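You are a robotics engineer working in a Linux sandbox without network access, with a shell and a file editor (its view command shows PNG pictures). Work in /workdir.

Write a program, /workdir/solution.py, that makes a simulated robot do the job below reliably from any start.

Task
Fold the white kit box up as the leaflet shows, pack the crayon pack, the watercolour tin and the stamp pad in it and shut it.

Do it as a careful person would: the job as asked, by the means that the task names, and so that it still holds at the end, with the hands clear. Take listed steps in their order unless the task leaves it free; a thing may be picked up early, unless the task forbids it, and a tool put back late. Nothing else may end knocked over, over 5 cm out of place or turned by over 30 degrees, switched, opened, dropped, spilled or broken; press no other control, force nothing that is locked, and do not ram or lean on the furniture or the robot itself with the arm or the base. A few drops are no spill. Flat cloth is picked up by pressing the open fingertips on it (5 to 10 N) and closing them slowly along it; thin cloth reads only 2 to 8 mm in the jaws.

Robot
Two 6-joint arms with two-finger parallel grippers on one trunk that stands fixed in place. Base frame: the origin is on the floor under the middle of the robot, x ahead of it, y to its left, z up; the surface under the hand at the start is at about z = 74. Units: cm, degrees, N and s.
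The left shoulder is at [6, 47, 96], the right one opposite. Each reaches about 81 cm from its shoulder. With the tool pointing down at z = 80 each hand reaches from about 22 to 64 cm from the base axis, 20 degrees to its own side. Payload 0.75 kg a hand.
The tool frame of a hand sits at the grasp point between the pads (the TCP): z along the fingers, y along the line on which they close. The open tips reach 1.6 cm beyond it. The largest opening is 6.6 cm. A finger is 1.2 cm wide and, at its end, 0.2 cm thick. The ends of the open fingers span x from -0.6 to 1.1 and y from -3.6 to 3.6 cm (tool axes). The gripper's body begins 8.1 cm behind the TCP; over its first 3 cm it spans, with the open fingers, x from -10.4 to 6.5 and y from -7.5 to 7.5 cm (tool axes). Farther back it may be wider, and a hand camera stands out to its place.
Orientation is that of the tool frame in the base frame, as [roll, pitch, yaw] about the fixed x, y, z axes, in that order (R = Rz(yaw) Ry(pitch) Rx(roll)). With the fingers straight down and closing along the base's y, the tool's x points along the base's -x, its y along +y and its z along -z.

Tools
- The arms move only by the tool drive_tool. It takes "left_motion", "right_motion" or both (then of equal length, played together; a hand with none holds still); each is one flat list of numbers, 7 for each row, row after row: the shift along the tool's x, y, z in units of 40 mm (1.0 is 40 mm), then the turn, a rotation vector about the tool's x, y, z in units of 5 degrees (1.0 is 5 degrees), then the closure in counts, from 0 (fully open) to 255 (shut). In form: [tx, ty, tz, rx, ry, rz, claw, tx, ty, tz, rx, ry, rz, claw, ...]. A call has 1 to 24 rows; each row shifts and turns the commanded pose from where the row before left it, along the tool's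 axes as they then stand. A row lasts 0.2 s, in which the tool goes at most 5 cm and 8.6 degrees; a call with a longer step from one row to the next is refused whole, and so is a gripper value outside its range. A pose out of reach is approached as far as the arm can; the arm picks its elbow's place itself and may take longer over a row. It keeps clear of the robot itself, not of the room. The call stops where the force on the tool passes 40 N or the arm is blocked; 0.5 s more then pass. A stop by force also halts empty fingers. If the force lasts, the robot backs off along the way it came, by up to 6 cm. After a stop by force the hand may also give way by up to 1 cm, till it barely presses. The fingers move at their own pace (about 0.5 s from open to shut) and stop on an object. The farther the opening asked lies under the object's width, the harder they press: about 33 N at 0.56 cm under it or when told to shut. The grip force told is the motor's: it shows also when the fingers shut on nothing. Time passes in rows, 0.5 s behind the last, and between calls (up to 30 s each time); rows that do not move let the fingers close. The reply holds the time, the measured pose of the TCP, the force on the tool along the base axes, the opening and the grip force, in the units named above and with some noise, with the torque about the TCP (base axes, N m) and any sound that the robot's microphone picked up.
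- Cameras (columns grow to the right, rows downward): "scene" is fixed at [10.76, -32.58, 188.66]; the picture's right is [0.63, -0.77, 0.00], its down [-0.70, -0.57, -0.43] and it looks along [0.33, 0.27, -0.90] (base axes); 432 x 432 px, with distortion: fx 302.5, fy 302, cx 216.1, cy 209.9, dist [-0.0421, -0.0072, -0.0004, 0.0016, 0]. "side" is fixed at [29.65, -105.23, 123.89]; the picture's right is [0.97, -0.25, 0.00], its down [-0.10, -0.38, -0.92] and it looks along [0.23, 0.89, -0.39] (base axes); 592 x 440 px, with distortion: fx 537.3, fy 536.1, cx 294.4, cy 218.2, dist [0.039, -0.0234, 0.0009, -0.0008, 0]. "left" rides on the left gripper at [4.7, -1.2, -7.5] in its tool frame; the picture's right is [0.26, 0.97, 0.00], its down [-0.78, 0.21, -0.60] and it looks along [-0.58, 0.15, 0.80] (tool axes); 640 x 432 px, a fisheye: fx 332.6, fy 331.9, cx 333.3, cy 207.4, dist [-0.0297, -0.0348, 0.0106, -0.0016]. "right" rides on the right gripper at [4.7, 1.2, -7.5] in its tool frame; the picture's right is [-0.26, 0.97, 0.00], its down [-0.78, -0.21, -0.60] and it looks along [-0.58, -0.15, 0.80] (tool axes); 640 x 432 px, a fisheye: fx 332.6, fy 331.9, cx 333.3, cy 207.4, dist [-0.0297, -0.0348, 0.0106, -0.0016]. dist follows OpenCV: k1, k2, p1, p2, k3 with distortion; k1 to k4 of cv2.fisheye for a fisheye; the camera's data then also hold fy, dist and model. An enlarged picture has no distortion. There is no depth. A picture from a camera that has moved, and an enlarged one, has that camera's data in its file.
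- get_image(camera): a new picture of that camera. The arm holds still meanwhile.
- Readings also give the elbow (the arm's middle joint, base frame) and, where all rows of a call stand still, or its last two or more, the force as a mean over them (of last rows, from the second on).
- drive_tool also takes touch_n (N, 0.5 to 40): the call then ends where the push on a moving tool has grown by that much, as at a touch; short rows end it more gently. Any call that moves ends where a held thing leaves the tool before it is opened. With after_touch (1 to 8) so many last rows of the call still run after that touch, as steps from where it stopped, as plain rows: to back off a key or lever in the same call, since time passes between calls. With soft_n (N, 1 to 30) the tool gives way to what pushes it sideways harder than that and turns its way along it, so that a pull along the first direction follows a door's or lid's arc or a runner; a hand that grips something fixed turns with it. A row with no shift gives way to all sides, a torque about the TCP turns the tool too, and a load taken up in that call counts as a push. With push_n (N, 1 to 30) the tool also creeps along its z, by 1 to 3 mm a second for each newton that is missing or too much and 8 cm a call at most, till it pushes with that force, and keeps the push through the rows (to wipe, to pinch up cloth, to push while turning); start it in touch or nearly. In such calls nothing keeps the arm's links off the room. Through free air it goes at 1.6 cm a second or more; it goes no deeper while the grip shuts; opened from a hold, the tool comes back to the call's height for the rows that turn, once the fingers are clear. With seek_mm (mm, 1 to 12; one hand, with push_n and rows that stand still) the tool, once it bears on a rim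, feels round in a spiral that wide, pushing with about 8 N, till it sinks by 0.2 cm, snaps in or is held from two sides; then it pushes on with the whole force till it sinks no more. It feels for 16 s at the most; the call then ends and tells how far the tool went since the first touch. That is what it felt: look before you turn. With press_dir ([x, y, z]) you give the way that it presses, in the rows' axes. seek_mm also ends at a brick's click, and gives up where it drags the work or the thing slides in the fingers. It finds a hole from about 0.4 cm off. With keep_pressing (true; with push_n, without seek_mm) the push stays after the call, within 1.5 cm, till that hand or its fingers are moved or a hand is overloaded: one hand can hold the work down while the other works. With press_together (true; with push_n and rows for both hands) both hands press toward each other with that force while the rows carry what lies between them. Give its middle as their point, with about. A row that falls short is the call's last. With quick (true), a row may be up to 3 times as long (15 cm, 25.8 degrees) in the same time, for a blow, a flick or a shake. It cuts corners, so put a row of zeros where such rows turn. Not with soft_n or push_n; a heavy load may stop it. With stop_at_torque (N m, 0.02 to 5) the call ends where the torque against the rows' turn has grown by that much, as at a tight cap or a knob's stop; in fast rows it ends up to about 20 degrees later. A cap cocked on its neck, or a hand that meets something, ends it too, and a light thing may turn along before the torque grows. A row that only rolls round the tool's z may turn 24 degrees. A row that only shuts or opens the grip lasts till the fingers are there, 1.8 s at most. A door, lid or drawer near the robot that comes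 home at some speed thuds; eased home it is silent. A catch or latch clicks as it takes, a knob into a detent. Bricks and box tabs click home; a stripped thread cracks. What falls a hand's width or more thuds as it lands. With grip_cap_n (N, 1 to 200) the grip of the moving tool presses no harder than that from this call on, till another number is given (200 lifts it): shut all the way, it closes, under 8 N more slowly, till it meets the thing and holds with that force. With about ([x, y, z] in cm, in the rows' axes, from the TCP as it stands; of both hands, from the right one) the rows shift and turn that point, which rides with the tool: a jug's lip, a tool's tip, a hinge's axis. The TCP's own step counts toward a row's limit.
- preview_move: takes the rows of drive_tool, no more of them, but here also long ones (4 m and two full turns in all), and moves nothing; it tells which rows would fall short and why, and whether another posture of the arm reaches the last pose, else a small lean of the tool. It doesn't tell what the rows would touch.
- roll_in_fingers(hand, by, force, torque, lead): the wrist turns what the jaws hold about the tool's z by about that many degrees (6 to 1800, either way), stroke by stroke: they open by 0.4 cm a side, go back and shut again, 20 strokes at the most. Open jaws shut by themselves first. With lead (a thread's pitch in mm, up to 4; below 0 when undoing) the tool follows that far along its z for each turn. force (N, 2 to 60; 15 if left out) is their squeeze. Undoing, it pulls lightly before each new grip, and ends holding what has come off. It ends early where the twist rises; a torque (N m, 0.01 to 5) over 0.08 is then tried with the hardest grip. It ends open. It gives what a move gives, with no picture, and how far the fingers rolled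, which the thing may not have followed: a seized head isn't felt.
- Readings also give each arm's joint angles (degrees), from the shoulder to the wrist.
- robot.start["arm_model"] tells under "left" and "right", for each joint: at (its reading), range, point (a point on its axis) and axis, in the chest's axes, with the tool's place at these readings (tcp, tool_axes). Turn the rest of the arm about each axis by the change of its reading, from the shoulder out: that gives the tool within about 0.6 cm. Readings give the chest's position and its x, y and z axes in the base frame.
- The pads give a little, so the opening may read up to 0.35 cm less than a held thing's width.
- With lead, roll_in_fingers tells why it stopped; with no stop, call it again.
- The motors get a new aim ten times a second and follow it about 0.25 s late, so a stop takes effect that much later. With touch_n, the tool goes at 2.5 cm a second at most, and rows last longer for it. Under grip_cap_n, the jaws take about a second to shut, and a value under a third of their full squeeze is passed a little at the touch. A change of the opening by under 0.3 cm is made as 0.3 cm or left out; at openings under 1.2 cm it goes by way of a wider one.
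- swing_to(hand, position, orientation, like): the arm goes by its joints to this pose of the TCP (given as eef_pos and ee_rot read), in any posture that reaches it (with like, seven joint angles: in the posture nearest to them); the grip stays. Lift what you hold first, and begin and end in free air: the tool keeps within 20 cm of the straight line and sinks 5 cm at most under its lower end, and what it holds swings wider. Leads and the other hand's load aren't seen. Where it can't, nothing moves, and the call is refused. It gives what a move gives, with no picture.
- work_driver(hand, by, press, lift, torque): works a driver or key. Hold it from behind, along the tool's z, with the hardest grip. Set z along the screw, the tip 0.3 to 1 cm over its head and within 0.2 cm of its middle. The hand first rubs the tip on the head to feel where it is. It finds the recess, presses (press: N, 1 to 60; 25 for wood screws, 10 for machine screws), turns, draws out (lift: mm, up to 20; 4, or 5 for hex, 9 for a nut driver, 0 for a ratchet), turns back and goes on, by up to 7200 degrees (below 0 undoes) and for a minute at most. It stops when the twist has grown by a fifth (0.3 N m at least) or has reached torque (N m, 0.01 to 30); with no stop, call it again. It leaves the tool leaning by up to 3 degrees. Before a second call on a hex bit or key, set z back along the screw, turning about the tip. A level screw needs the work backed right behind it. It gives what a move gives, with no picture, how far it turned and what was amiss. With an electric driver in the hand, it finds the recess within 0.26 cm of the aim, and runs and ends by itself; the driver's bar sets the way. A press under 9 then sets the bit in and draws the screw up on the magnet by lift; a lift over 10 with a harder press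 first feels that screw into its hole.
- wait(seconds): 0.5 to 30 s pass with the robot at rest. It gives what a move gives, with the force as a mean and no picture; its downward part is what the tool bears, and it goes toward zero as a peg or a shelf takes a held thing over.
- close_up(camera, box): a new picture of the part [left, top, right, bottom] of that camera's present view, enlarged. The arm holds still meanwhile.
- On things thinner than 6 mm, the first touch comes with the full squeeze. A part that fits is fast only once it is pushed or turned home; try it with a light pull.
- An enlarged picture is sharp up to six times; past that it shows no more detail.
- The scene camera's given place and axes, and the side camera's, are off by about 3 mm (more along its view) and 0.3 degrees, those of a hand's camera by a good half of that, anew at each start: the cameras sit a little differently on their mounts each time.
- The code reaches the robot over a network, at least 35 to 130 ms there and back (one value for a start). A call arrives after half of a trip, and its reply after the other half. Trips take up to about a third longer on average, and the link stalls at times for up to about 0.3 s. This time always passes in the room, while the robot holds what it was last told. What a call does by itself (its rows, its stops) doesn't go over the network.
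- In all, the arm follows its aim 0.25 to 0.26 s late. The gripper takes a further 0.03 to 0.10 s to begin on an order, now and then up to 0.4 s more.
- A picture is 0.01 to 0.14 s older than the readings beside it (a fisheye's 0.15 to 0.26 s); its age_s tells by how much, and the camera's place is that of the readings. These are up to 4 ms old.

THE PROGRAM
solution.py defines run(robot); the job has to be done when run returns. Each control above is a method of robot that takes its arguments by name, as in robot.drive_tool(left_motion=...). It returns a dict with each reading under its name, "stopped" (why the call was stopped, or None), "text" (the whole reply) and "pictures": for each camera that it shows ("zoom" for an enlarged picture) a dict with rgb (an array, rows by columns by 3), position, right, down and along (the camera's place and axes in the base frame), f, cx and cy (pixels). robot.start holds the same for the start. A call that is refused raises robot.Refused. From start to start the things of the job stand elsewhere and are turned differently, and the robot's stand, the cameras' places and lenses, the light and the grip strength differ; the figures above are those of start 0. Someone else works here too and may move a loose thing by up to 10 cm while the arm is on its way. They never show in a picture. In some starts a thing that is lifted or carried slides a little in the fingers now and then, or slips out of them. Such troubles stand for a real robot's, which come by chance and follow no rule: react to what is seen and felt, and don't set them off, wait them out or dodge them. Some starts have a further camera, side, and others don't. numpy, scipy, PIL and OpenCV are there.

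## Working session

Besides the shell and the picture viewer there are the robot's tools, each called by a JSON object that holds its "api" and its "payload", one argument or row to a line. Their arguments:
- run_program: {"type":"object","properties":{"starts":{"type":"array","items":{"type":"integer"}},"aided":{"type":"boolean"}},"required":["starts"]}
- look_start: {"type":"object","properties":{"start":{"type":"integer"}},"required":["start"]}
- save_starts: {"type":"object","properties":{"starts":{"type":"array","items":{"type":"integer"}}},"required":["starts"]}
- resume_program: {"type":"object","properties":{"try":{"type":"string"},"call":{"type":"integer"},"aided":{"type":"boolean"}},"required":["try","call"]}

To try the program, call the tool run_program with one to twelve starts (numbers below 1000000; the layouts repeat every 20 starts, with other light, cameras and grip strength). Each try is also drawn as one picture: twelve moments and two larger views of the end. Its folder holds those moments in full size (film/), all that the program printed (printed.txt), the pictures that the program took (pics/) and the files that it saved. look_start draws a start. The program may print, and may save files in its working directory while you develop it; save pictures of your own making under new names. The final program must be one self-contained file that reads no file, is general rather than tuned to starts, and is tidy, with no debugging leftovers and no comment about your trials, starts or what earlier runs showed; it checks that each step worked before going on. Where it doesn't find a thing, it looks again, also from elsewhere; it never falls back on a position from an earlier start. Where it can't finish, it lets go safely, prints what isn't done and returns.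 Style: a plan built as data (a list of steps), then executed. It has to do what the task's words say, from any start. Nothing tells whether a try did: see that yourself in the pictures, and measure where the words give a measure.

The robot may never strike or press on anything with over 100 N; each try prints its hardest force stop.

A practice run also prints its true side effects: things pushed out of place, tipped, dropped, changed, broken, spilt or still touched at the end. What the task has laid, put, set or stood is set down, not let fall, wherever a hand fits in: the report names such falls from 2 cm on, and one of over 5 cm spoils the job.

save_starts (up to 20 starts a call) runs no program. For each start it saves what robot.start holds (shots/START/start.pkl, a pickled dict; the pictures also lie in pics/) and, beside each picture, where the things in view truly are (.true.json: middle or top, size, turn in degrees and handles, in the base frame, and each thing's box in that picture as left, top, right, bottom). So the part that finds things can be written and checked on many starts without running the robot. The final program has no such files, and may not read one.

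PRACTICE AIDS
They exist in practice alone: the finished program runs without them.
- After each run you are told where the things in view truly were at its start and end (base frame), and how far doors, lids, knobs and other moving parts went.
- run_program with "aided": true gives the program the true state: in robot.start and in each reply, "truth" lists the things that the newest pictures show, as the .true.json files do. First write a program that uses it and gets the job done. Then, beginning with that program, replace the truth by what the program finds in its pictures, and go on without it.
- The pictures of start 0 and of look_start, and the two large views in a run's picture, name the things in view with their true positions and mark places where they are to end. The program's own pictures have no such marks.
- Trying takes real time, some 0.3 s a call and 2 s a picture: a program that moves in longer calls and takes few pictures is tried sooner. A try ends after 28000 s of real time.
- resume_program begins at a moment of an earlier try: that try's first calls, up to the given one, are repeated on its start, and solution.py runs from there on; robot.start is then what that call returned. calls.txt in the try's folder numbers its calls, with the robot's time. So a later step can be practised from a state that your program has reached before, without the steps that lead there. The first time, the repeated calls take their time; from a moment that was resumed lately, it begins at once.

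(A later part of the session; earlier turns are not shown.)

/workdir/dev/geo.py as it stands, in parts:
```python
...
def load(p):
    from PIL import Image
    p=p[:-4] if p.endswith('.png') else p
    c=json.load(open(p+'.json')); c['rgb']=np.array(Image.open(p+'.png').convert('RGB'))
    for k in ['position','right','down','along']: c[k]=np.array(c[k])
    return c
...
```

```bash
cd /workdir; cat dev/ctl.py dev/box.py dev/dry.py; cat solution.py o.sh v.sh
```

```text
import numpy as np, pickle, re, os
from geo import *
from box import *
TIP=np.array([0.3,0,1.6])
def unit(a): a=np.asarray(a,float); return a/np.linalg.norm(a)
def frame(z,y):
    z=unit(z); y=np.asarray(y,float); y=unit(y-z*(y@z)); return np.column_stack([np.cross(y,z),y,z])
def aim(heading,elev,roll=0):
    """tool pointing toward heading, elev below horizontal; roll 0: closing axis horizontal, big camera on top"""
    return rot(Z,heading)@rot(Y,90+elev)@rot(Z,roll)
LO=np.array([-175,-104,2,-175,-105,-175]); HI=np.array([175,70,178,175,126,175])
def runner(robot,main,state=None):
    import sys,traceback
    c=Ctl(robot,state); old=sys.stdout; sys.stdout=open('out.txt','w')
    try: main(c)
    except Exception: traceback.print_exc(file=sys.stdout)
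    finally: c.save(); sys.stdout.close(); sys.stdout=old
class Ctl:
    def __init__(s,robot,state=None):
        s.robot=robot; s.r=robot.start; s.log=[]; s.n=0
        s.cams={k:v for k,v in robot.start.get('pictures',{}).items() if k in('scene','side')}
        s.cmd={h:s.meas(h) for h in('left','right')}; s.g={'left':0,'right':0}; s.truth={}
        if state:
            d=pickle.load(open(state[0]+'/log.pkl','rb')); e=[x for x in d['log'] if x['n']<=state[1]][-1]
            s.cmd=e['cmd']; s.g=e['g']; s.cams=d['cams']; s.n=state[1]; s.truth=e['truth']; s.log=[x for x in d['log'] if x['n']<=state[1]]
        s.see(robot.start)
    def see(s,r):
        for t in r.get('truth',[]) or []: s.truth[t['name'].replace('white kit box ','')]=t
        if r.get('truth'): s.fresh=[t['name'].replace('white kit box ','') for t in r['truth']]
    def look(s,tag='',exp=None,cam='scene'):
        if exp is not None and type(s.robot).__name__=='Fake': return exp
        s.image(cam); m=from_truth(s.truth,s.fresh); print(f'[{s.n}]',tag,m.brief(getattr(s,'last',None))); s.last=m; return m
    def save(s): pickle.dump({'log':s.log,'cams':s.cams},open('log.pkl','wb'))
    def rec(s,r):
        s.n+=1; s.see(r)
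        s.log.append({'n':s.n,'cmd':dict(s.cmd),'g':dict(s.g),'truth':dict(s.truth),'fresh':getattr(s,'fresh',[]),'r':{k:v for k,v in r.items() if k not in('pictures','truth')}})
    def meas(s,h): return np.array(s.r[h+'_eef_pos']),rpy(s.r[h+'_ee_rot'])
    def q(s,h): return np.array(s.r[h+'_joint angles'])[[0,1,3,4,5,6]]
    def tip(s,h,off=TIP): p,R=s.meas(h); return p+R@off
    def rows(s,h,way,v,w):
        p,R=s.cmd[h]; g=s.g[h]; out=[]
        for k in way:
            p1,R1=np.array(k[0],float),k[1]; g1=k[2] if len(k)>2 and k[2] is not None else g
            rv=Rot.from_matrix(R.T@R1).as_rotvec()
            n=max(1,int(np.ceil(max(np.linalg.norm(p1-p)/v,np.degrees(np.linalg.norm(rv))/w)-1e-6)))
            for i in range(1,n+1): out.append((p+(p1-p)*i/n,R@Rot.from_rotvec(rv*i/n).as_matrix(),g1))
            p,R,g=p1,R1,g1
        return out
    def go(s,left=None,right=None,v=3.0,w=7.0,**kw):
        P={h:s.rows(h,x,v,w) for h,x in(('left',left),('right',right)) if x}
        n=max(len(x) for x in P.values())
        for h in P: P[h]+=[P[h][-1]]*(n-len(P[h]))
        for it in range(4):
            bad=set()
            for h in P:
                q=s.q(h)
                for i,(p1,R1,g) in enumerate(P[h]):
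                    q1=ik(h,p1,R1,q)
                    if q1 is None: break
                    if np.abs(q1-q).max()>20 and i: bad.add(i)
                    q=q1
            if not bad: break
            for h in P:
                for i in sorted(bad,reverse=True):
                    a,b=P[h][i-1],P[h][i]
                    P[h].insert(i,((a[0]+b[0])/2,a[1]@Rot.from_rotvec(Rot.from_matrix(a[1].T@b[1]).as_rotvec()/2).as_matrix(),b[2]))
            n=len(P[h])
        for h in P:
            q=s.q(h)
            for p1,R1,g in P[h]:
                q1=ik(h,p1,R1,q)
                if q1 is None or (q1<LO).any() or (q1>HI).any() or np.abs(q1-q).max()>45: raise RuntimeError(f'path {h} {np.round(p1,1)} {np.round(q)} -> {q1}')
                q=q1
        st=lambda h,i:(P[h][i][0],P[h][i][1],width(P[h][i][2])) if h in P else (*s.cmd[h],width(s.g[h]))
        cl=min(clearance(st('left',i),st('right',i)) for i in sorted(set(list(range(0,n,2))+[n-1])))
        if cl[0]<2: print('  CLOSE',s.n+1,cl)
        for h in P:
            rg=min(room_gap(h,*x) for x in P[h][::2]+P[h][-1:])
            if rg[0]<0.5 and rg[1]!='table' or rg[0]<-2: print('  CLOSE room',s.n+1,h,rg)
        for i in range(0,n,24):
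            a={}; prev={}
            for h in P:
                p,R=s.cmd[h]; prev[h]=[(p,R,s.g[h])]+P[h][i:i+24]; rows=[]
                for p1,R1,g in P[h][i:i+24]:
                    rows+=list(R.T@(p1-p)/4)+list(Rot.from_matrix(R.T@R1).as_rotvec(degrees=True)/5)+[g]; p,R=p1,R1
                a[h+'_motion']=[float(x) for x in rows]
            r=s.robot.drive_tool(**a,**kw); s.r=r
            for h in P: s.cmd[h]=prev[h][-1][:2]; s.g[h]=prev[h][-1][2]
            if r['stopped']:
                print('  STOP',r['stopped'][:110])
                m=re.search(r'row (\d+)',r['stopped'])
                for h in P:
                    k=min(int(m.group(1)),len(prev[h])-1) if m else len(prev[h])-1
                    a0,a1=prev[h][k-1],prev[h][k]; d=a1[0]-a0[0]; pm=s.meas(h)[0]
                    s.cmd[h]=(a0[0]+d*((pm-a0[0])@d)/(d@d) if d@d>1e-8 else a1[0],a1[1]); s.g[h]=a1[2]
                    if 'now the measured' in r['stopped']: s.cmd[h]=s.meas(h)
                for h in('left','right'):
                    if h not in P and 'now the measured' in r['stopped']:
                        if 'held thing left' in r['stopped']: P[h]=[(*s.cmd[h],s.g[h])]*n
                        s.cmd[h]=s.meas(h)
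            extra=[l for l in r['text'].split('\n') if not re.match(r'(t:|left_|right_|chest|left joints|right joints|stopped|stops so far|$)',l)]
            if any(extra): print('  TXT',' | '.join(extra)[:300])
            s.rec(r)
            if 'out of reach' in r['text']: raise RuntimeError('reach')
            if r['stopped'] and 'held thing left' in r['stopped'] and i+k<n: return s.go(**{h:P[h][i+k:] for h in P},v=4.9,w=8.5,**kw)
            if r['stopped'] and 'held thing left' in r['stopped']: return s.go(**{h:P[h][-1:] for h in P},v=4.9,w=8.5,**kw)
            if r['stopped'] and 'passed its limit' in r['stopped']: raise RuntimeError('force stop')
            if r['stopped']: return False
        return True
    def show(s,h,tag=''):
        p,R=s.meas(h); pc,Rc=s.cmd[h]
        print(f"[{s.n}] {tag} {h[0]} tip {np.round(s.tip(h),2)} err {np.round(p+R@TIP-pc-Rc@TIP,2)} F {s.r[h+'_force']} w {s.r[h+'_width']} q {np.round(s.q(h)).astype(int)}")
    def zoom(s,cam,P,half):
        if cam not in s.cams or not getattr(s,'zooms',True): return
        c=s.cams[cam]; q=project(c,P); z=(np.array(P)-c['position'])@c['along']; h=half*c['f']/z
        H,W=c['rgb'].shape[:2]; hw=h*W/H
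        r=s.robot.close_up(camera=cam,box=[int(max(0,q[0]-hw)),int(max(0,q[1]-h)),int(min(W,q[0]+hw)),int(min(H,q[1]+h))]); s.rec(r); return r['pictures']['zoom']
    def image(s,cam):
        r=s.robot.get_image(camera=cam); s.rec(r); return r['pictures'][cam]
    def wait(s,t): s.r=s.robot.wait(seconds=t); s.rec(s.r)
    def angles(s,tag=''):
        r=s.truth; b=r['white kit box']
        print(f'[{s.n}]',s.r['t'],tag,b['centre'],b['yaw'],b['tilt'],{k.replace('right ','N').replace('left ','F'):t['now'] for k,t in r.items() if 'now' in t and abs(t['now'])>0.9})
def at(P,R,g=None,off=TIP): return (np.array(P,float)-R@off,R,g)
np.set_printoptions(suppress=True,linewidth=200)
def shift(c,h,d,g=None,**kw):
    p,R=c.cmd[h]; return c.go(**{h:[(p+np.array(d,float),R,g)]},**kw)
def settle(c,h,P,R,off=TIP,g=None,mask=(1,1,1),n=3,tol=0.12):
    c.go(**{h:[at(P,R,g,off)]})
    for i in range(n):
        e=(np.array(P)-c.tip(h,off))*mask
        if np.abs(e).max()<tol: break
        shift(c,h,e)
def land(c,h,off=TIP,extra=0.0,step=0.25,fz=7.0):
    """step down till the tip stops following"""
    zs=[c.tip(h,off)[2]]
    for i in range(24):
        shift(c,h,[0,0,-step]); zs.append(c.tip(h,off)[2])
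        if zs[-2]-zs[-1]<0.35*step and c.r[h+'_force'][2]>fz: break
    print('  land',h,np.round(np.array(zs)-74,2),c.r[h+'_force'])
    if extra: shift(c,h,[0,0,-extra])
    return zs[-1]
def preview(c,h,way):
    p,R=c.cmd[h]; rows=[]
    for p1,R1,g in c.rows(h,way,30,60):
        rows+=list(R.T@(p1-p)/4)+list(Rot.from_matrix(R.T@R1).as_rotvec(degrees=True)/5)+[g]; p,R=p1,R1
    r=c.robot.preview_move(**{h+'_motion':[float(x) for x in rows]}); c.rec(r); return r['text']
class Box:
    def __init__(s,c):
        b=c.truth['white kit box']; s.th=(b['yaw']+360)%360-180; s.B=rot(Z,s.th); s.o=np.array(b['centre'][:2]+[74.0])
    def __call__(s,u,v,z): return s.o+s.B@np.array([u,v,z],float)
    def loc(s,P): return np.round((P-s.o)@s.B,2)
    def d(s,u,v,z): return s.B@np.array([u,v,z],float)
def grip_frame(h,z,n,cam=None):
    """tool along z, closing along n; big camera (-x) toward cam"""
    R=frame(z,n)
    if cam is not None and -R[:,0]@cam<0: R=R@rot(Z,180)
    return R
def lowest(h,p,R,g): return round(hand_pts(h,p,R,width(g))[:,2].min()-74,1)
def press(c,tg,lag=1.6):
    """tg: hand -> (point on surface, R, off). Press so that the command lies `lag` under the tip."""
    c.go(**{h:[at(P+Z*2,R,None,o),at(P-Z*0.6,R,None,o)] for h,(P,R,o) in tg.items()},v=1.5)
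    for i in range(3):
        d={h:lag-(c.meas(h)[0]-c.cmd[h][0])[2] for h in tg}
        if max(abs(x) for x in d.values())<0.2: break
        c.go(**{h:[(c.cmd[h][0]-Z*d[h],c.cmd[h][1])] for h in tg})
def both(c,tg,n=None,**kw):
    """move hands along straight lines in the same number of rows"""
    n=n or max(int(np.ceil(max(np.linalg.norm(t[0]-c.cmd[h][0])/kw.get('v',3),np.degrees(Rot.from_matrix(c.cmd[h][1].T@t[1]).magnitude())/7))) for h,t in tg.items())
    way={}
    for h,t in tg.items():
        p,R=c.cmd[h]; rv=Rot.from_matrix(R.T@t[1]).as_rotvec()
        way[h]=[(p+(t[0]-p)*i/n,R@Rot.from_rotvec(rv*i/n).as_matrix(),t[2] if len(t)>2 else None) for i in range(1,n+1)]
    kw['v']=4.9; return c.go(**way,w=8.5,**kw)
class Pose(Box):
    def __init__(s,x,y,th): s.th=th; s.B=rot(Z,th); s.o=np.array([x,y,74.0])
def panels(c):
    for k,t in c.truth.items():
        if 'centre' in t and ('now' in t or k=='white kit box'): print('    ',k,t['centre'],t.get('now'),t.get('axis',t.get('tilt')))
def pinch(m,k,uv,out,g=255,skew=0,cam=1):
    """tool in the panel's plane, pointing against 'out' (flat coords), tips at uv; y along cam*normal"""
    R,t=m.T(k); z=R@rot(Z,skew)@np.array([-out[0],-out[1],0.])
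    return at(m.pt(k,*uv),frame(z,R[:,2]*cam),g)
def drag(c,G):
    RL=aim(-40,78); RR=aim(40,80); a=(0,15.5,0.15); b=(0,-29.5,0.15); W=c.look()
    both(c,{'left':at(W(*a)+Z*8,RL,255),'right':at(W(*b)+Z*8,RR,255)})
    press(c,{'left':(W(*a),RL,TIP),'right':(W(*b),RR,TIP)},lag=1.25)
    c.show('left'); c.show('right')
    W0=W
    for i in range(6):
        W=c.look('',G if i else W0)
        print('   ',[(np.round(W.loc(c.tip(h)),1),c.r[h+'_force']) for h in('left','right')])
        d={h:(G(*W.loc(c.tip(h)))-c.tip(h))*[1,1,0] for h in('left','right')}
        if max(np.linalg.norm(x) for x in d.values())<0.4: break
        both(c,{h:(c.cmd[h][0]+d[h],c.cmd[h][1]) for h in d},v=1.5)
    lift(c,['left']); return c.look('dragged',G)
def lift(c,hands,up=7):
    both(c,{h:(c.meas(h)[0]-Z*0.5,c.cmd[h][1]) for h in hands})
    both(c,{h:(c.cmd[h][0]+Z*up,c.cmd[h][1]) for h in hands})

def margins(h,way,q=None):
    """worst margins along a list of (p,R,g): joint limit, elbow bend, wrist bend, room"""
    out=[999,999,999,(99,)]; qs=[]
    for p,R,g in way:
        q=ik(h,p,R,q)
        if q is None: return None
        qs.append(q); out=[min(out[0],np.minimum(q-LO,HI-q).min()),min(out[1],q[2]-OFF),min(out[2],abs(q[4])),min(out[3],room_gap(h,p,R,g))]
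    return [round(float(x)) for x in out[:3]]+[out[3],np.round(qs[0]).astype(int),np.round(qs[-1]).astype(int)]
def carry(c,h,m0,ms,**kw):
    """move the hand so that a rigidly held box goes from state m0 through the states ms (held panel k)"""
    k=kw.pop('k','base'); R0,t0=m0.T(k); p,R=c.cmd[h]; pl,Rl=(p-t0)@R0,R0.T@R
    c.go(**{h:[(m.T(k)[1]+m.T(k)[0]@pl,m.T(k)[0]@Rl) for m in ms]},**kw); return ms[-1]
def reach(c,h,T,n=2,tol=0.25):
    c.go(**{h:[T]})
    for i in range(n):
        e=T[0]-c.meas(h)[0]
        if np.abs(e).max()<tol: break
        shift(c,h,e)
def grip(c,h,g,**kw): p,R=c.cmd[h]; c.go(**{h:[(p,R,g)]*3},**kw); print(f'[{c.n}] grip',h,g,c.r[h+'_width'],c.r[h+'_force'])
def where(c,h,m,k):
    R,t=m.T(k); p,Rm=c.meas(h); print(f'   {h} tip on {k}',np.round(m.loc(c.tip(h),k),1),'z',np.round(R.T@Rm[:,2],2),'y',np.round(R.T@Rm[:,1],2),'F',c.r[h+'_force'],'err',np.round(p-c.cmd[h][0],1))
def back(c,h,d,g=None,**kw): p,R=c.cmd[h]; c.go(**{h:[(p-R[:,2]*d,R,g)]},**kw)

def branches(h,p,R):
    q=ik(h,p,R)
    if q is None: return []
    wrap=lambda a:(a+180)%360-180
    return [x for x in(q,np.array([*q[:3],wrap(q[3]+180),-q[4],wrap(q[5]+180)])) if (x>LO).all() and (x<HI).all()]
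def branch(h,way):
    """joint angles at way[0] from which the whole way can be followed best"""
    best=(-99,None)
    for q0 in branches(h,*way[0][:2]):
        q=q0; mg=99
        for w in way:
            q1=ik(h,w[0],w[1],q)
            if q1 is None or np.abs(q1-q).max()>170: mg=-50; break
            q=q1; mg=min(mg,np.minimum(q-LO,HI-q).min())
        mg=min(mg,20)+(q0[4]>0)*8*(mg>8)
        if mg>best[0]: best=(mg,q0)
    return best[1]
def gap(c,h,p,R,g,m):
    o='left' if h=='right' else 'right'; a=(p,R,width(g)); b=(*c.cmd[o],width(c.g[o]))
    return min(room_gap(h,p,R,g)[0],clearance(*((a,b) if h=='left' else (b,a)))[0],box_gap(m,h,p,R,g)[0] if m else 9,hand_pts(h,p,R,width(g))[:,2].min()-75 if p[1]>15 else 9)
def travel(c,h,T,m=None,q1=None):
    """joint-space move through free air"""
    p1,R1,g=T; g=c.g[h] if g is None else g; p0,R0=c.cmd[h]; q0=ik(h,p0,R0,c.q(h))
    if q1 is None: q1=min(branches(h,p1,R1),key=lambda q:np.abs(q-q0).sum()+200*(q[4]*q0[4]<0))
    need=min(2.5,gap(c,h,p0,R0,g,m)-0.2,gap(c,h,p1,R1,g,m)-0.2); best=(-99,)
    for up in(0,5,10,16):
        qs=[q0]+([ik(h,p0+Z*max(up/2,p1[2]+up-p0[2]),R0,q0),ik(h,p1+Z*max(up/2,p0[2]+up-p1[2]),R1,q1)] if up else [])+[q1]
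        qs=[q for q in qs if q is not None and (q>LO).all() and (q<HI).all()]; path=[]
        for a,b in zip(qs,qs[1:]):
            n=int(max(np.abs(b-a).max()/6,np.linalg.norm(fk(h,a)[0]-fk(h,b)[0])/3))+1
            path+=[a+(b-a)*(i+1)/n for i in range(n)]
        way=[(*fk(h,q)[:2],g) for q in path]; cl=min(gap(c,h,*w,m) for w in way[::2])
        if cl>best[0]: best=(cl,way,up)
        if cl>=need: break
    if best[0]<min(need,1.5): print('  CLOSE travel',c.n+1,h,best[0],need)
    if q0[4]*q1[4]<0:
        print('  CLOSE wrist flip',h,np.round(q0),np.round(q1))
        if type(c.robot).__name__!='Fake': return swing(c,h,(p1,R1,g),q1)
    return c.go(**{h:best[1]},v=4.5,w=8.4)

def swing(c,h,T,q):
    c.r=c.robot.swing_to(hand=h,position=[float(x) for x in T[0]],orientation=[float(x) for x in Rot.from_matrix(T[1]).as_euler('xyz',degrees=True)],like=[float(x) for x in np.insert(q,2,0)])
    c.cmd[h]=T[:2]; c.rec(c.r); print('  swing',np.round(c.q(h)),np.round(c.meas(h)[0]-T[0],1),c.r['stopped'],'|',c.r['text'].split('\n')[-1][:200]); c.go(**{h:[T]})
import numpy as np
from geo import *
def _sym(half): return [(u,v) for u,v in half]+[(-u,v) for u,v in half[::-1]]
EAR=[(9.65,7.82),(14.6,7.82),(14.6,11.7),(13.5,13.7),(9.65,13.7)]
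WING=[(8.95,-14.1),(11.6,-15.6),(13.55,-19.0),(13.55,-26.5),(8.95,-28.1)]
PAN={'base':(None,(0,0),(1,0),_sym([(9.4,-8.15),(9.4,8.15)])),
 'front':('base',(0,8.15),(1,0),_sym([(9.4,8.15),(9.4,13.46)])),
 'top':('front',(0,13.46),(1,0),_sym([(9.1,13.46),(9.1,14.12)])),
 'inner':('top',(0,14.12),(1,0),_sym([(9.1,14.12),(8.9,19.1)])),
 'back':('base',(0,-8.15),(-1,0),_sym([(9.3,-8.15),(9.3,-13.47)])),
 'lid':('back',(0,-13.47),(-1,0),_sym([(8.95,-13.47),(8.95,-28.75)])),
 'flap':('lid',(0,-28.75),(-1,0),_sym([(8.6,-28.75),(7.3,-33.4)]))}
for n,s in(('N',-1),('F',1)):
    PAN[n]=('base',(9.4*s,0),(0,-s),[(9.4*s,-7.85),(14.72*s,-7.85),(14.72*s,7.85),(9.4*s,7.85)])
    PAN[n+'f']=(n,(0,7.82),(1,0),[(u*s,v) for u,v in EAR])
    PAN[n+'b']=(n,(0,-7.82),(-1,0),[(u*s,-v) for u,v in EAR])
    PAN[n+'w']=('lid',(8.95*s,0),(0,-s),[(u*s,v) for u,v in WING])
TRUTH={'right side':('N',(-12.06,0),(-9.4,0)),'left side':('F',(12.06,0),(9.4,0)),'right front ear':('Nf',(-12.05,10.76),(-12.12,7.82)),'right back ear':('Nb',(-12.05,-10.76),(-12.12,-7.82)),
 'left front ear':('Ff',(12.05,10.76),(12.12,7.82)),'left back ear':('Fb',(12.05,-10.76),(12.12,-7.82)),'front wall':('front',(0,10.82),(0,8.15)),'wall top':('top',(0,13.8),(0,13.46)),
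 'inner wall':('inner',(0,16.74),(0,14.12)),'back wall':('back',(0,-10.82),(0,-8.15)),'lid':('lid',(0,-21.14),(0,-13.47)),'right lid wing':('Nw',(-11,-21.47),(-8.95,-21.15)),'left lid wing':('Fw',(11,-21.47),(8.95,-21.15))}
class M:
    """box state: o (middle of the base, mid thickness), B, angles"""
    def __init__(s,o,B,a=None): s.o=np.array(o,float); s.B=B; s.a=dict(a or {})
    @staticmethod
    def flat(x,y,th,**a): return M([x,y,74.14],rot(Z,th),a)
    def w(s,**a): return M(s.o,s.B,{**s.a,**a})
    @property
    def th(s): return np.degrees(np.arctan2(s.B[1,0],s.B[0,0]))
    def T(s,k):
        par,pv,ax,_=PAN[k]
        if par is None: return s.B,s.o
        R,t=s.T(par); H=rot([*ax,0],s.a.get(k,0)); pv=np.array([*pv,0.])
        return R@H,t+R@(pv-H@pv)
    def pt(s,k,u,v,z=0): R,t=s.T(k); return t+R@np.array([u,v,z],float)
    def __call__(s,u,v,z=0): return s.o+s.B@np.array([u,v,z],float)
    def d(s,u,v,z): return s.B@np.array([u,v,z],float)
    def loc(s,P,k='base'): R,t=s.T(k); return (np.array(P)-t)@R
    def poly(s,k): R,t=s.T(k); return np.array([[u,v,0] for u,v in PAN[k][3]])@R.T+t
    def cloud(s,k): R,t=s.T(k); return CLOUD[k]@R.T+t
    def moved(s,R,about,d=(0,0,0)): return M(about+R@(s.o-about)+d,R@s.B,s.a)
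    def brief(s,o):
        if o is None: return str(s)
        return f"o {np.round(s.o,1)} th {s.th:.0f} up {np.round(np.degrees(np.arcsin(s.B[2,:2])))} "+' '.join(f'{k}={v:.0f}' for k,v in s.a.items() if abs(v-o.a.get(k,0))>0.9)
    def __str__(s):
        return f"o {np.round(s.o,1)} th {s.th:.1f} up {np.round(np.degrees(np.arcsin(s.B[2,:2])))} "+' '.join(f'{k}={v:.0f}' for k,v in s.a.items() if abs(v)>0.9)
def _cloud(p,step=0.8):
    p=np.array(p,np.float32); out=[]
    for a,b in zip(p,np.roll(p,-1,0)): out+=list(a+(b-a)*np.linspace(0,1,int(np.linalg.norm(b-a)/step)+2)[:-1,None])
    for u in np.arange(p[:,0].min()+.7,p[:,0].max(),1.4):
        for v in np.arange(p[:,1].min()+.7,p[:,1].max(),1.4):
            if cv2.pointPolygonTest(p,(float(u),float(v)),False)>0: out.append((u,v))
    return np.array([[u,v,0] for u,v in out],float)
CLOUD={k:_cloud(v[3]) for k,v in PAN.items()}
def from_truth(truth,fresh):
    a={}
    for n,t in truth.items():
        if 'now' in t: a[TRUTH[n][0] if n in TRUTH else 'flap']=t['now']
    m=M([0,0,0],np.eye(3),a); A=[];Bp=[]
    def chain(k): return k=='base' or (any(TRUTH.get(n,[0])[0]==k for n in fresh) and chain(PAN[k][0]))
    for n in fresh:
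        t=truth[n]
        if n=='white kit box' and 'centre' in t and t.get('size',[0,0,0])[2]<0.5: A.append(np.zeros(3)); Bp.append(t['centre'])
        if n in TRUTH:
            k,ce,pv=TRUTH[n]
            if chain(PAN[k][0]) and 'pivot' in t: A.append(m.pt(k,*pv)); Bp.append(t['pivot'])
            if chain(k) and 'centre' in t: A.append(m.pt(k,*ce)); Bp.append(t['centre'])
    A=np.array(A);Bp=np.array(Bp,float)
    R=Rot.align_vectors(Bp-Bp.mean(0),A-A.mean(0))[0].as_matrix(); o=Bp.mean(0)-R@A.mean(0)
    res=np.abs(A@R.T+o-Bp).max()
    if res>0.25: print('  truth residual',res)
    return M(o,R,a)
def box_gap(m,h,p,R,g,skip=()):
    """smallest distance hand <-> panels"""
    best=(99,)
    for k in PAN:
        if k in skip: continue
        d=pts_to_hand(m.cloud(k),h,p,R,width(g)); best=min(best,(round(min(d),1),k,PARTS[int(np.argmin(d))]))
    return best
def room_gap(h,p,R,g,edge=24.3):
    P=hand_pts(h,p,R,width(g))
    def bx(lo,hi): return np.maximum(np.array(lo)-P,P-np.array(hi)).max(1).min()
    return min((round(bx([edge,-64,70],[110,55,74]),1),'table'),(round(bx([-40,-70,81.5],[18,70,83.3]),1),'platform'),(round(bx([64,-18,74],[90,20,85]),1),'tub'),(round(bx([63,-60,74],[90,-17,98]),1),'leaflet'))
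"""offline dry run of solution.py: python3 dev/dry.py START | RUNDIR CALL"""
import sys,os,pickle,json,importlib.util
sys.path.insert(0,'/workdir/dev'); from ctl import *
class Fake:
    class Refused(Exception): pass
    def __init__(s):
        if len(sys.argv)>2:
            d=pickle.load(open(sys.argv[1]+'/log.pkl','rb')); e=[x for x in d['log'] if x['n']<=int(sys.argv[2])][-1]
            s.start=dict([x for x in d['log'] if x['n']<=int(sys.argv[2]) and 'left_eef_pos' in x['r']][-1]['r']); s.start['pictures']=d['cams']; s.cmd=dict(e['cmd']); s.start['truth']=[t for t in e['truth'].values() if t['name'].replace('white kit box ','') in e.get('fresh',e['truth'])]
        else:
            s.start=pickle.load(open(f'/workdir/shots/{sys.argv[1]}/start.pkl','rb'))
            s.start['truth']=json.load(open(f'/workdir/shots/{sys.argv[1]}/pics/000_scene.true.json'))['things']
            s.cmd={h:(np.array(s.start[h+'_eef_pos']),rpy(s.start[h+'_ee_rot'])) for h in('left','right')}
        s.r={k:v for k,v in s.start.items() if k!='truth'}; s.r['text']=''; s.r['stopped']=None
    def drive_tool(s,**k):
        r=dict(s.r)
        for h in('left','right'):
            if h+'_motion' not in k: continue
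            p,R=s.cmd[h]; q=np.array(r[h+'_joint angles'])[[0,1,3,4,5,6]]
            for row in np.reshape(k[h+'_motion'],(-1,7)):
                assert np.linalg.norm(row[:3])<=1.25 and np.linalg.norm(row[3:6])<=1.72,row
                p=p+R@row[:3]*4; R=R@Rot.from_rotvec(row[3:6]*5,degrees=True).as_matrix(); q=ik(h,p,R,q); g=row[6]
            s.cmd[h]=(p,R); low=hand_pts(h,p,R,width(g))[:,2].min(); up=max(0,74.2-low)
            r[h+'_eef_pos']=list(p+Z*up); r[h+'_ee_rot']=list(Rot.from_matrix(R).as_euler('xyz',degrees=True)); r[h+'_force']=[0,0,10*(up>0)]
            r[h+'_joint angles']=list(np.insert(q,2,0)); r[h+'_width']=width(g)
        s.r=r; return r
    def close_up(s,**k): return {'pictures':{'zoom':None}}
    def get_image(s,camera): return {'pictures':{camera:None}}
    def wait(s,**k): return s.r
f=Fake(); spec=importlib.util.spec_from_file_location('sol','/workdir/solution.py'); m=importlib.util.module_from_spec(spec); spec.loader.exec_module(m)
os.chdir('/workdir/tmp'); m.run(f)
t=open('out.txt').read()
print(t if os.environ.get('V') else '\n'.join(l[:200] for l in t.split('\n') if re.search('CLOSE|Error|solution.py',l)) or 'dry ok')
import sys; sys.path.insert(0,'/workdir/dev')
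from chain import *
def run(robot): runner(robot,main)
def main(c):
    W=c.look(); rng=np.random.default_rng(1); data=[]
    for TL,TR in[(at([34,24,92],aim(-50,60)),at([34,-22,92],aim(40,60))),(at([48,20,88],aim(-40,65,-60)),at([46,-14,88],aim(35,65,60))),(at([30,28,88],aim(-60,75,60)),at([32,-30,88],aim(40,75,-40)))]:
        Q={}
        for h,T in(('right',TR),('left',TL)):
            Q[h]=ik(h,*T[:2]); swing(c,h,T,Q[h])
        q0={h:Q[h].copy() for h in Q}
        for i in range(14):
            way={};st={}
            for h in Q:
                q1=q0[h]+rng.uniform(-1,1,6)*[4,4,5,10,8,10]*(1 if i<10 else 0) if i<11 else Q[h]+rng.choice([-1,1],6)*rng.uniform(0.3,2.5,6)
                way[h]=[fk(h,Q[h]+(q1-Q[h])*f)[:2] for f in(.25,.5,.75,1)]; st[h]=q1-Q[h]; Q[h]=q1
            c.go(**way,v=4.9,w=8.5)
            for h in Q: data.append((h,Q[h],st[h],ik(h,*c.meas(h),Q[h]),c.q(h),c.r[h+'_force'],c.r[h+'_moment']))
    pickle.dump(data,open('fric.pkl','wb'))
    RL=aim(-40,70); RR=aim(40,62); a=(0,13,0.15); b=(0,-27,0.15)
    for h,T in(('right',at(W(*b)+Z*8,RR,255)),('left',at(W(*a)+Z*8,RL,255))): travel(c,h,T)
    both(c,{h:(c.cmd[h][0]-Z*7,c.cmd[h][1]) for h in Q})
    def raw(tag,**kw):
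        t=c.r['t']; r=c.robot.drive_tool(**kw); c.r=r; c.rec(r)
        print(tag,round(r['t']-t,1),r['stopped'],[(np.round(c.tip(h),2),r[h+'_force']) for h in('left','right')],c.truth['white kit box']['centre'],c.truth['white kit box']['yaw'])
        print('    ',[l[:260] for l in r['text'].split('\n') if not re.match(r'(t:|left_|right_|chest|left joints|right joints|stopped|stops so far|$)',l)])
    still=[0,0,0,0,0,0,255]
    try: raw('R press',right_motion=still*10,push_n=8,press_dir=list(RR.T@-Z),keep_pressing=True)
    except c.robot.Refused as e: print(e); raw('R press',right_motion=still*10,push_n=8,keep_pressing=True)
    raw('L press',left_motion=still*10,push_n=8,keep_pressing=True)
    c.r=c.robot.wait(seconds=2); c.rec(c.r); print([(np.round(c.tip(h),2),c.r[h+'_force']) for h in('left','right')])
    d=np.array([-1.0,0,0])
    raw('drag',left_motion=(list(RL.T@d/4)+[0,0,0,255])*6,right_motion=(list(RR.T@d/4)+[0,0,0,255])*6,push_n=6)
    raw('drag',left_motion=(list(RL.T@-d/4)+[0,0,0,255])*6,right_motion=(list(RR.T@-d/4)+[0,0,0,255])*6,push_n=6,keep_pressing=True)
    raw('L up',left_motion=(list(RL.T@Z/4)+[0,0,0,255])*4)
    raw('R up',right_motion=(list(RR.T@Z/4)+[0,0,0,255])*4)
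    raw('R down touch',right_motion=(list(RR.T@-Z/8)+[0,0,0,255])*14,touch_n=5)
    raw('L down touch',left_motion=(list(RL.T@-Z/8)+[0,0,0,255])*14,touch_n=5)
#!/bin/bash
d=$(ls -d /workdir/runs/*/ | tail -1); echo $d; cat $d/out.txt
#!/bin/bash
# out.txt + montage of the newest run's non-scene pictures
cd /workdir; ./o.sh | cut -c1-220; rm -f tmp/a.png; d=$(ls -d runs/*/ | tail -1); python3 dev/mont.py ${1:-3} ${2:-440} $(ls $d/pics/*.png | grep -v -e /000_ -e scene | sed -n "${3:-1,\$}p")
```

```bash
cd /workdir; cat dev/geo.py dev/scan.py dev/mont.py; ls shots/0 shots/0/pics; cat shots/0/pics/000_scene.true.json | head -c 5000; ls start0/pics
```

```text
import numpy as np, cv2, json
from scipy.spatial.transform import Rotation as Rot
from scipy.spatial import ConvexHull
def rot(axis,deg):
    a=np.asarray(axis,float); return Rot.from_rotvec(a/np.linalg.norm(a)*np.radians(deg)).as_matrix()
X,Y,Z=np.eye(3)
def rpy(r): return Rot.from_euler('xyz',r,degrees=True).as_matrix()
SH={'left':np.array([6,47,96.]),'right':np.array([6,-47,96.])}
L1,OFF,L2,L3=30.594,11.31,30.0,20.0
def fk(h,q):
    s=1 if h=='right' else -1
    q1,q2,q4,q5,q6,q7=q
    R=rot(Z,s*q1); e=SH[h]+R@rot(Y,q2+OFF)@Z*L1
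    R=R@rot(Y,q2+q4); w=e+R@Z*L2
    R=R@rot(Z,s*q5)@rot(Y,q6)@rot(Z,s*q7)
    return w+R@Z*L3,R,e,w
def ik(h,p,R,near=None):
    s=1 if h=='right' else -1
    w=p-R[:,2]*L3-SH[h]; hd=np.degrees(np.arctan2(w[1],w[0])); r=np.hypot(w[0],w[1]); d=np.linalg.norm(w)
    c=(d*d-L1*L1-L2*L2)/(2*L1*L2)
    if c>1: return None
    b=np.arccos(c); a=np.arctan2(r,w[2])-np.arctan2(L2*np.sin(b),L1+L2*np.cos(b))
    q2=np.degrees(a)-OFF; q4=np.degrees(b)+OFF
    M=(rot(Z,hd)@rot(Y,q2+q4)).T@R
    q6=np.degrees(np.arccos(np.clip(M[2,2],-1,1))); q5=np.degrees(np.arctan2(M[1,2],M[0,2])); q7=np.degrees(np.arctan2(M[2,1],-M[2,0]))
    wrap=lambda a:(a+180)%360-180
    sols=[np.array([s*hd,q2,q4,s*q5,q6,s*q7]),np.array([s*hd,q2,q4,wrap(s*q5+180),-q6,wrap(s*q7+180)])]
    if near is None: return sols[0]
    return min(sols,key=lambda q:np.abs(q-near).sum())
def box_pts(x,y,z): return np.array([[a,b,c] for a in x for b in y for c in z],float)
FING=np.array([[-0.2,0,1.6],[0.85,0,1.6],[-0.2,0.2,1.6],[0.85,0.2,1.6],
  [-2.6,0,-3.2],[-2.6,1.9,-3.2],[1.9,0,-3.2],[1.9,1.9,-3.2],
  [3.1,0.4,-5.0],[3.1,2.7,-5.0],[-3.7,0,-6.5],[-3.7,2.7,-6.5],[3.1,0.4,-6.5],[3.1,2.7,-6.5],
  [-3.7,0,-8.2],[-3.7,2.7,-8.2],[1.5,0,-8.2],[1.5,2.7,-8.2]])
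def hand_parts(w,h='right'):
    a=FING+[0,w/2,0]; b=a*[1,-1,1]
    s=1 if h=='right' else -1
    return [a,b,box_pts([-3.2,1.6],[-7.5,7.5],[-7.2,-10.6]),box_pts([-2.4,2.4],[-2.2,2.2],[-10.6,-22]),
       box_pts([-11.2,-6.3],[-2.2,2.2],[-9.8,-14]),box_pts([3.9,6.4],[s*1.2-1.1,s*1.2+1.1],[-7.2,-9.6])]
def project(c,P):
    d=np.array(P,float)-np.array(c['position'])
    x=d@np.array(c['right']);y=d@np.array(c['down']);z=d@np.array(c['along'])
    k=c.get('dist'); f=c['f']; fy=c.get('fy',f)
    if k is None: a,b=x/z,y/z
    elif c['model']=='fisheye':
        r=np.hypot(x,y)+1e-9; t=np.arctan2(r,z); td=t*(1+k[0]*t**2+k[1]*t**4+k[2]*t**6+k[3]*t**8); a,b=x/r*td,y/r*td
    else:
        x,y=x/z,y/z; r2=x*x+y*y; g=1+k[0]*r2+k[1]*r2**2+k[4]*r2**3
        a=x*g+2*k[2]*x*y+k[3]*(r2+2*x*x); b=y*g+k[2]*(r2+2*y*y)+2*k[3]*x*y
    return np.stack([a*f+c['cx'],b*fy+c['cy']],-1)
def load(p):
    from PIL import Image
    p=p[:-4] if p.endswith('.png') else p
    c=json.load(open(p+'.json')); c['rgb']=np.array(Image.open(p+'.png').convert('RGB'))
    for k in ['position','right','down','along']: c[k]=np.array(c[k])
    return c
_H={}
def hull(pts):
    H=ConvexHull(pts); E=set()
    for s in H.simplices:
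        for i in range(3): E.add(tuple(sorted((s[i],s[(i+1)%3]))))
    S=[pts[a]+(pts[b]-pts[a])*t for a,b in E for t in np.linspace(0,1,max(2,int(np.linalg.norm(pts[a]-pts[b])/0.7)+1))]
    return np.unique(np.round(H.equations,5),axis=0),np.unique(np.round(S,2),axis=0)
def hand_hulls(w,h):
    k=(round(w,1),h)
    if k not in _H: _H[k]=[hull(p) for p in hand_parts(k[0],h)]
    return _H[k]
PARTS=['f+','f-','body','wrist','d405','cam']
def pts_to_hand(P,h,p,R,w):
    L=(P-p)@R; return [float((L@E[:,:3].T+E[:,3]).max(1).min()) for E,S in hand_hulls(w,h)]
def hand_pts(h,p,R,w): return np.vstack([S for E,S in hand_hulls(w,h)])@R.T+p
def clearance(L,Rr):
    a=pts_to_hand(hand_pts('right',*Rr),'left',*L); b=pts_to_hand(hand_pts('left',*L),'right',*Rr)
    return round(min(min(a),min(b)),1),PARTS[int(np.argmin(a))],PARTS[int(np.argmin(b))]
def width(g): return 6.6*(1-g/255)
"""vectorised feasibility maps: a way given for the box at the origin, tried over a grid of box poses"""
import sys; sys.path.insert(0,'/workdir/dev')
from steps import *
from lid import TRAY
def Rz(a): c,s=np.cos(a),np.sin(a); o=np.zeros_like(a); return np.stack([np.stack([c,-s,o],-1),np.stack([s,c,o],-1),np.stack([o,o,o+1],-1)],-2)
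def Ry(a): c,s=np.cos(a),np.sin(a); o=np.zeros_like(a); return np.stack([np.stack([c,o,s],-1),np.stack([o,o+1,o],-1),np.stack([-s,o,c],-1)],-2)
def vik(h,p,R):
    s=1 if h=='right' else -1; w=p-R[...,2]*L3-SH[h]; hd=np.arctan2(w[...,1],w[...,0]); r=np.hypot(w[...,0],w[...,1]); d=np.linalg.norm(w,axis=-1)
    b=np.arccos(np.clip((d*d-L1*L1-L2*L2)/(2*L1*L2),-1,1)); a=np.arctan2(r,w[...,2])-np.arctan2(L2*np.sin(b),L1+L2*np.cos(b))
    Mx=np.swapaxes(Rz(hd)@Ry(a+b),-1,-2)@R
    q=np.degrees(np.stack([s*hd,a,b,s*np.arctan2(Mx[...,1,2],Mx[...,0,2]),np.arccos(np.clip(Mx[...,2,2],-1,1)),s*np.arctan2(Mx[...,2,1],-Mx[...,2,0])],-1))
    q[...,1]-=OFF; q[...,2]+=OFF; return q,d
GX,GY,GT=np.arange(30,49,2.),np.arange(-16,11,2.),np.arange(*eval(os.environ.get("TH","-60,61,10.")))
G=np.stack(np.meshgrid(GX,GY,GT,indexing='ij'),-1).reshape(-1,3); GB=Rz(np.radians(G[:,2])); GO=np.c_[G[:,:2],np.zeros(len(G))]
OBST={'platform':([-40,-70,81.5],[18,70,83.3],2),'tub':([64,-18,70],[90,20,85],2.5),'leaflet':([63,-60,70],[90,-17,98],2.5),'goods':([26,21,70],[66,42,76.5],2)}
def room(P):
    W=np.einsum('gij,nj->gni',GB,P)+GO[:,None]; return {k:np.maximum(np.array(lo)-W,W-np.array(hi)).max(-1).min(1)/f for k,(lo,hi,f) in OBST.items()}
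def hpts(h,g): P=np.vstack(hand_parts(width(g or 0),h)); return np.vstack([P[[0,3,14,17,18,21,32,35]],P[36:],box_pts([-2.4,2.4],[-2.2,2.2],[-16])])
def score(h,way,neg=True):
    p=np.array([w[0] for w in way]); R=np.array([w[1] for w in way])
    q,d=vik(h,np.einsum('gij,nj->gni',GB,p)+GO[:,None],GB[:,None]@R[None]); best=None
    S0=room(np.vstack([hpts(h,w[2])@w[1].T+w[0] for w in way[::max(1,len(way)//4)]+way[-1:]])); S0['reach']=(60.3-d.max(1))/4
    for b in(0,1)[:1+neg]:
        x=q.copy()
        if b: x[...,3]+=180; x[...,5]+=180; x[...,4]*=-1; x=(x+180)%360-180
        x=np.degrees(np.unwrap(np.radians(x),axis=1)); mg=np.minimum(x-LO,HI-x).min(1)
        S={**S0,**{f'q{j}':mg[:,j]/15 for j in(1,2,3,4,5)},'sing':np.abs(x[...,4]).min(1)/20}; V=np.array(list(S.values())); v=np.minimum(V.min(0),3)-0.25*b; k=np.array([('-' if b else '')+n for n in S])[V.argmin(0)]
        best=(v,k) if best is None else (np.maximum(v,best[0]),np.where(v>best[0],k,best[1]))
    return best
def either(opts):
    V=np.array([s[0] for _,s in opts]); i=V.argmax(0); return V.max(0),np.array([f'{opts[a][0]}:{opts[a][1][1][g]}' for g,a in enumerate(i)])
def blankmap(*ms):
    S=room(np.vstack([m.poly(k) for m in ms for k in PAN])); V=np.array(list(S.values())); return V.min(0),np.array(list(S))[V.argmin(0)]
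def top(*ss,n=4,sep=9):
    v=np.min([s[0] for s in ss],0).copy()
    for _ in range(n):
        g=int(v.argmax()); print(' ',G[g],round(float(v[g]),2),[f'{s[1][g]} {s[0][g]:.1f}' for s in ss]); v[np.abs((G-G[g])*[1,1,.5]).max(1)<sep]=-9
def bk(T,d): return T[0]-T[1][:,2]*d,T[1],0
def O(**a): return M.flat(0,0,0,**{**TRAY,**a})
import sys,glob,numpy as np,cv2,os
from PIL import Image
def mont(files,out,cols=3,w=560):
    ims=[]
    for f in files:
        im=Image.open(f).convert('RGB'); im=np.array(im.resize((w,int(im.height*w/im.width)),Image.LANCZOS))
        cv2.putText(im,os.path.basename(f)[:-4],(4,14),0,0.5,(255,255,0),1); ims.append(im)
    rows=[]
    for i in range(0,len(ims),cols):
        r=ims[i:i+cols]; h=max(x.shape[0] for x in r)
        r=[np.pad(x,((0,h-x.shape[0]),(0,0),(0,0))) for x in r]+[np.zeros((h,w,3),'u1')]*(cols-len(r))
        rows.append(np.hstack(r))
    Image.fromarray(np.vstack(rows)).save(out)
if __name__=='__main__':
    mont(sys.argv[3:],'/workdir/tmp/a.png',int(sys.argv[1]),int(sys.argv[2]))
shots/0:
pics
start.pkl

shots/0/pics:
000_left.json
000_left.png
000_left.true.json
000_right.json
000_right.png
000_right.true.json
000_scene.json
000_scene.png
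000_scene.true.json
000_side.json
000_side.png
000_side.true.json
{"time_s": 0.0, "things": [{"name": "white kit box", "centre": [45.8, -2.5, 74.1], "size": [18.8, 16.3, 0.3], "yaw": -174.0, "tilt": 0, "foot_top_z": [74.0, 74.3], "box": [188, 203, 243, 259]}, {"name": "crayon pack", "centre": [33.3, 37.1, 75.4], "size": [9.6, 5.2, 1.6], "yaw": -103.0, "tilt": 0, "foot_top_z": [74.6, 76.2], "box": [114, 184, 136, 207]}, {"name": "white kit box inside", "top": [45.8, -2.6, 74.3], "size": [16.1, 12.6], "yaw": -174.0}, {"name": "watercolour tin", "centre": [42.1, 34.5, 75.4], "size": [11.2, 5.0, 1.7], "yaw": -108.0, "tilt": 0, "foot_top_z": [74.6, 76.3], "box": [133, 172, 155, 198]}, {"name": "stamp pad", "centre": [50.9, 32.0, 75.5], "size": [7.8, 5.2, 1.8], "yaw": -102.0, "tilt": 0, "foot_top_z": [74.6, 76.4], "box": [152, 165, 171, 185]}, {"name": "white kit box right side", "centre": [33.8, -3.7, 74.1], "moves": "turns", "axis": [-0.1, 1.0, 0.0], "pivot": [36.4, -3.4, 74.1], "now": 0.0, "shut_open": [90.0, 0.0], "box": [190, 242, 218, 269]}, {"name": "white kit box right front ear", "centre": [32.7, 7.1, 74.1], "handles": [[32.9, 9.3, 74.1]], "moves": "turns", "axis": [1.0, 0.1, 0.0], "pivot": [32.9, 4.1, 74.1], "now": -0.0, "shut_open": [90.0, 0.0]}, {"name": "white kit box right back ear", "centre": [34.8, -14.4, 74.1], "handles": [[35.5, -16.6, 74.1]], "moves": "turns", "axis": [-1.0, -0.1, 0.0], "pivot": [34.5, -11.4, 74.1], "now": 0.0, "shut_open": [90.0, 0.0], "box": [211, 259, 230, 276]}, {"name": "white kit box front wall", "centre": [44.7, 8.3, 74.1], "moves": "turns", "axis": [1.0, 0.1, 0.0], "pivot": [45.0, 5.7, 74.1], "now": -0.0, "shut_open": [90.0, 0.0], "box": [181, 196, 211, 237]}, {"name": "white kit box wall top", "centre": [44.4, 11.3, 74.1], "moves":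 "turns", "axis": [1.0, 0.1, 0.0], "pivot": [44.4, 10.9, 74.1], "now": -0.0, "shut_open": [90.0, 0.0]}, {"name": "white kit box inner wall", "centre": [44.1, 14.2, 74.1], "handles": [[43.9, 16.0, 74.1]], "moves": "turns", "axis": [1.0, 0.1, 0.0], "pivot": [44.4, 11.6, 74.1], "now": -0.0, "shut_open": [90.0, 0.0], "box": [175, 191, 199, 212]}, {"name": "white kit box back wall", "centre": [46.8, -13.2, 74.1], "moves": "turns", "axis": [-1.0, -0.1, 0.0], "pivot": [46.6, -10.6, 74.1], "now": -0.0, "shut_open": [90.0, 0.0], "box": [219, 222, 255, 266]}, {"name": "goods board", "centre": [42.1, 34.5, 74.3], "size": [15.0, 28.0, 0.6], "yaw": -106.0, "tilt": 0, "foot_top_z": [74.0, 74.6], "box": [108, 159, 180, 215]}, {"name": "white kit box right lid wing", "centre": [36.9, -24.9, 74.1], "handles": [[35.4, -26.3, 74.1]], "moves": "turns", "axis": [-0.1, 1.0, 0.0], "pivot": [39.0, -24.4, 74.1], "now": 0.0, "shut_open": [90.0, 0.0], "box": [231, 266, 263, 294]}, {"name": "white kit box left side", "centre": [57.8, -1.3, 74.1], "moves": "turns", "axis": [0.1, -1.0, 0.0], "pivot": [55.1, -1.5, 74.1], "now": 0.0, "shut_open": [90.0, 0.0], "box": [212, 194, 249, 221]}, {"name": "white kit box left front ear", "centre": [56.7, 9.4, 74.1], "handles": [[55.4, 11.6, 74.1]], "moves": "turns", "axis": [1.0, 0.1, 0.0], "pivot": [57.1, 6.5, 74.1], "now": -0.0, "shut_open": [90.0, 0.0], "box": [200, 189, 218, 202]}]}000_left.json
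000_left.png
000_right.json
000_right.png
000_scene.json
000_scene.png
000_side.json
000_side.png
```

View /workdir/start0/pics/000_scene.png

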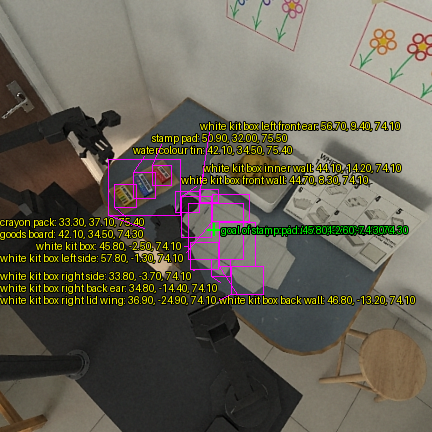

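View /workdir/start0/pics/000_side.png

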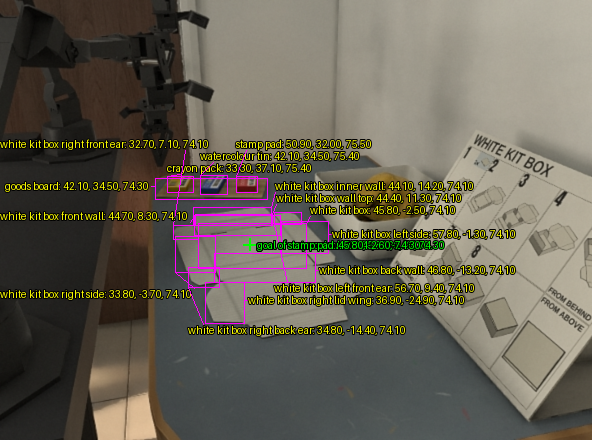

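```bash
cd /workdir; ls runs | tail -8; ls runs/067 runs/066* | head -40; ls runs/066*/pics | head -30; du -sh runs; df -h . | tail -1; python3 -c "
import pickle
s=pickle.load(open('shots/3/start.pkl','rb')); print([k for k in s]); print({k:(v if k!='rgb' else v.shape) for k,v in s['pictures']['left'].items()})"
```

```text
063_start4
064_start4
065_start4
066_start0
066_start12
066_start4
066_start7
067_start12
runs/066_start0:
calls.txt
film
film.png
log.pkl
out.txt
pics
printed.txt
solution.py

runs/066_start12:
calls.txt
film
film.png
log.pkl
out.txt
pics
printed.txt
solution.py

runs/066_start4:
calls.txt
film
film.png
log.pkl
out.txt
pics
printed.txt
solution.py

runs/066_start7:
calls.txt
film
film.png
log.pkl
out.txt
pics
printed.txt
solution.py
runs/066_start0/pics:
000_left.json
000_left.png
000_right.json
000_right.png
000_scene.json
000_scene.png
000_side.json
000_side.png
001_scene.json
001_scene.png
006_scene.json
006_scene.png
008_scene.json
008_scene.png
010_scene.json
010_scene.png
012_scene.json
012_scene.png
015_scene.json
015_scene.png
028_scene.json
028_scene.png
032_scene.json
032_scene.png
036_scene.json
036_scene.png
039_left.json
039_left.png

206M	runs
/dev/vda        252G  1.8G   80G   3% /
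['stopped', 'text', 't', 'left_eef_pos', 'left_ee_rot', 'left_force', 'left_moment', 'left_width', 'left_finger_force', 'left_joint angles', 'left_elbow', 'right_eef_pos', 'right_ee_rot', 'right_force', 'right_moment', 'right_width', 'right_finger_force', 'right_joint angles', 'right_elbow', 'chest position', 'chest axes', 'pictures', 'arm_model']
{'position': array([ 29.7 ,  28.75, 109.1 ]), 'right': array([-0.2545,  0.9671,  0.0069]), 'down': array([0.7817, 0.2016, 0.5901]), 'along': array([ 0.5694,  0.1556, -0.8072]), 'f': 332.6, 'cx': 333.3, 'cy': 207.4, 'fy': 331.9, 'dist': array([-0.0297, -0.0348,  0.0106, -0.0016]), 'model': 'fisheye', 'age_s': 0.205, 'rgb': (432, 640, 3)}ls: cannot access 'runs/067': No such file or directory
```

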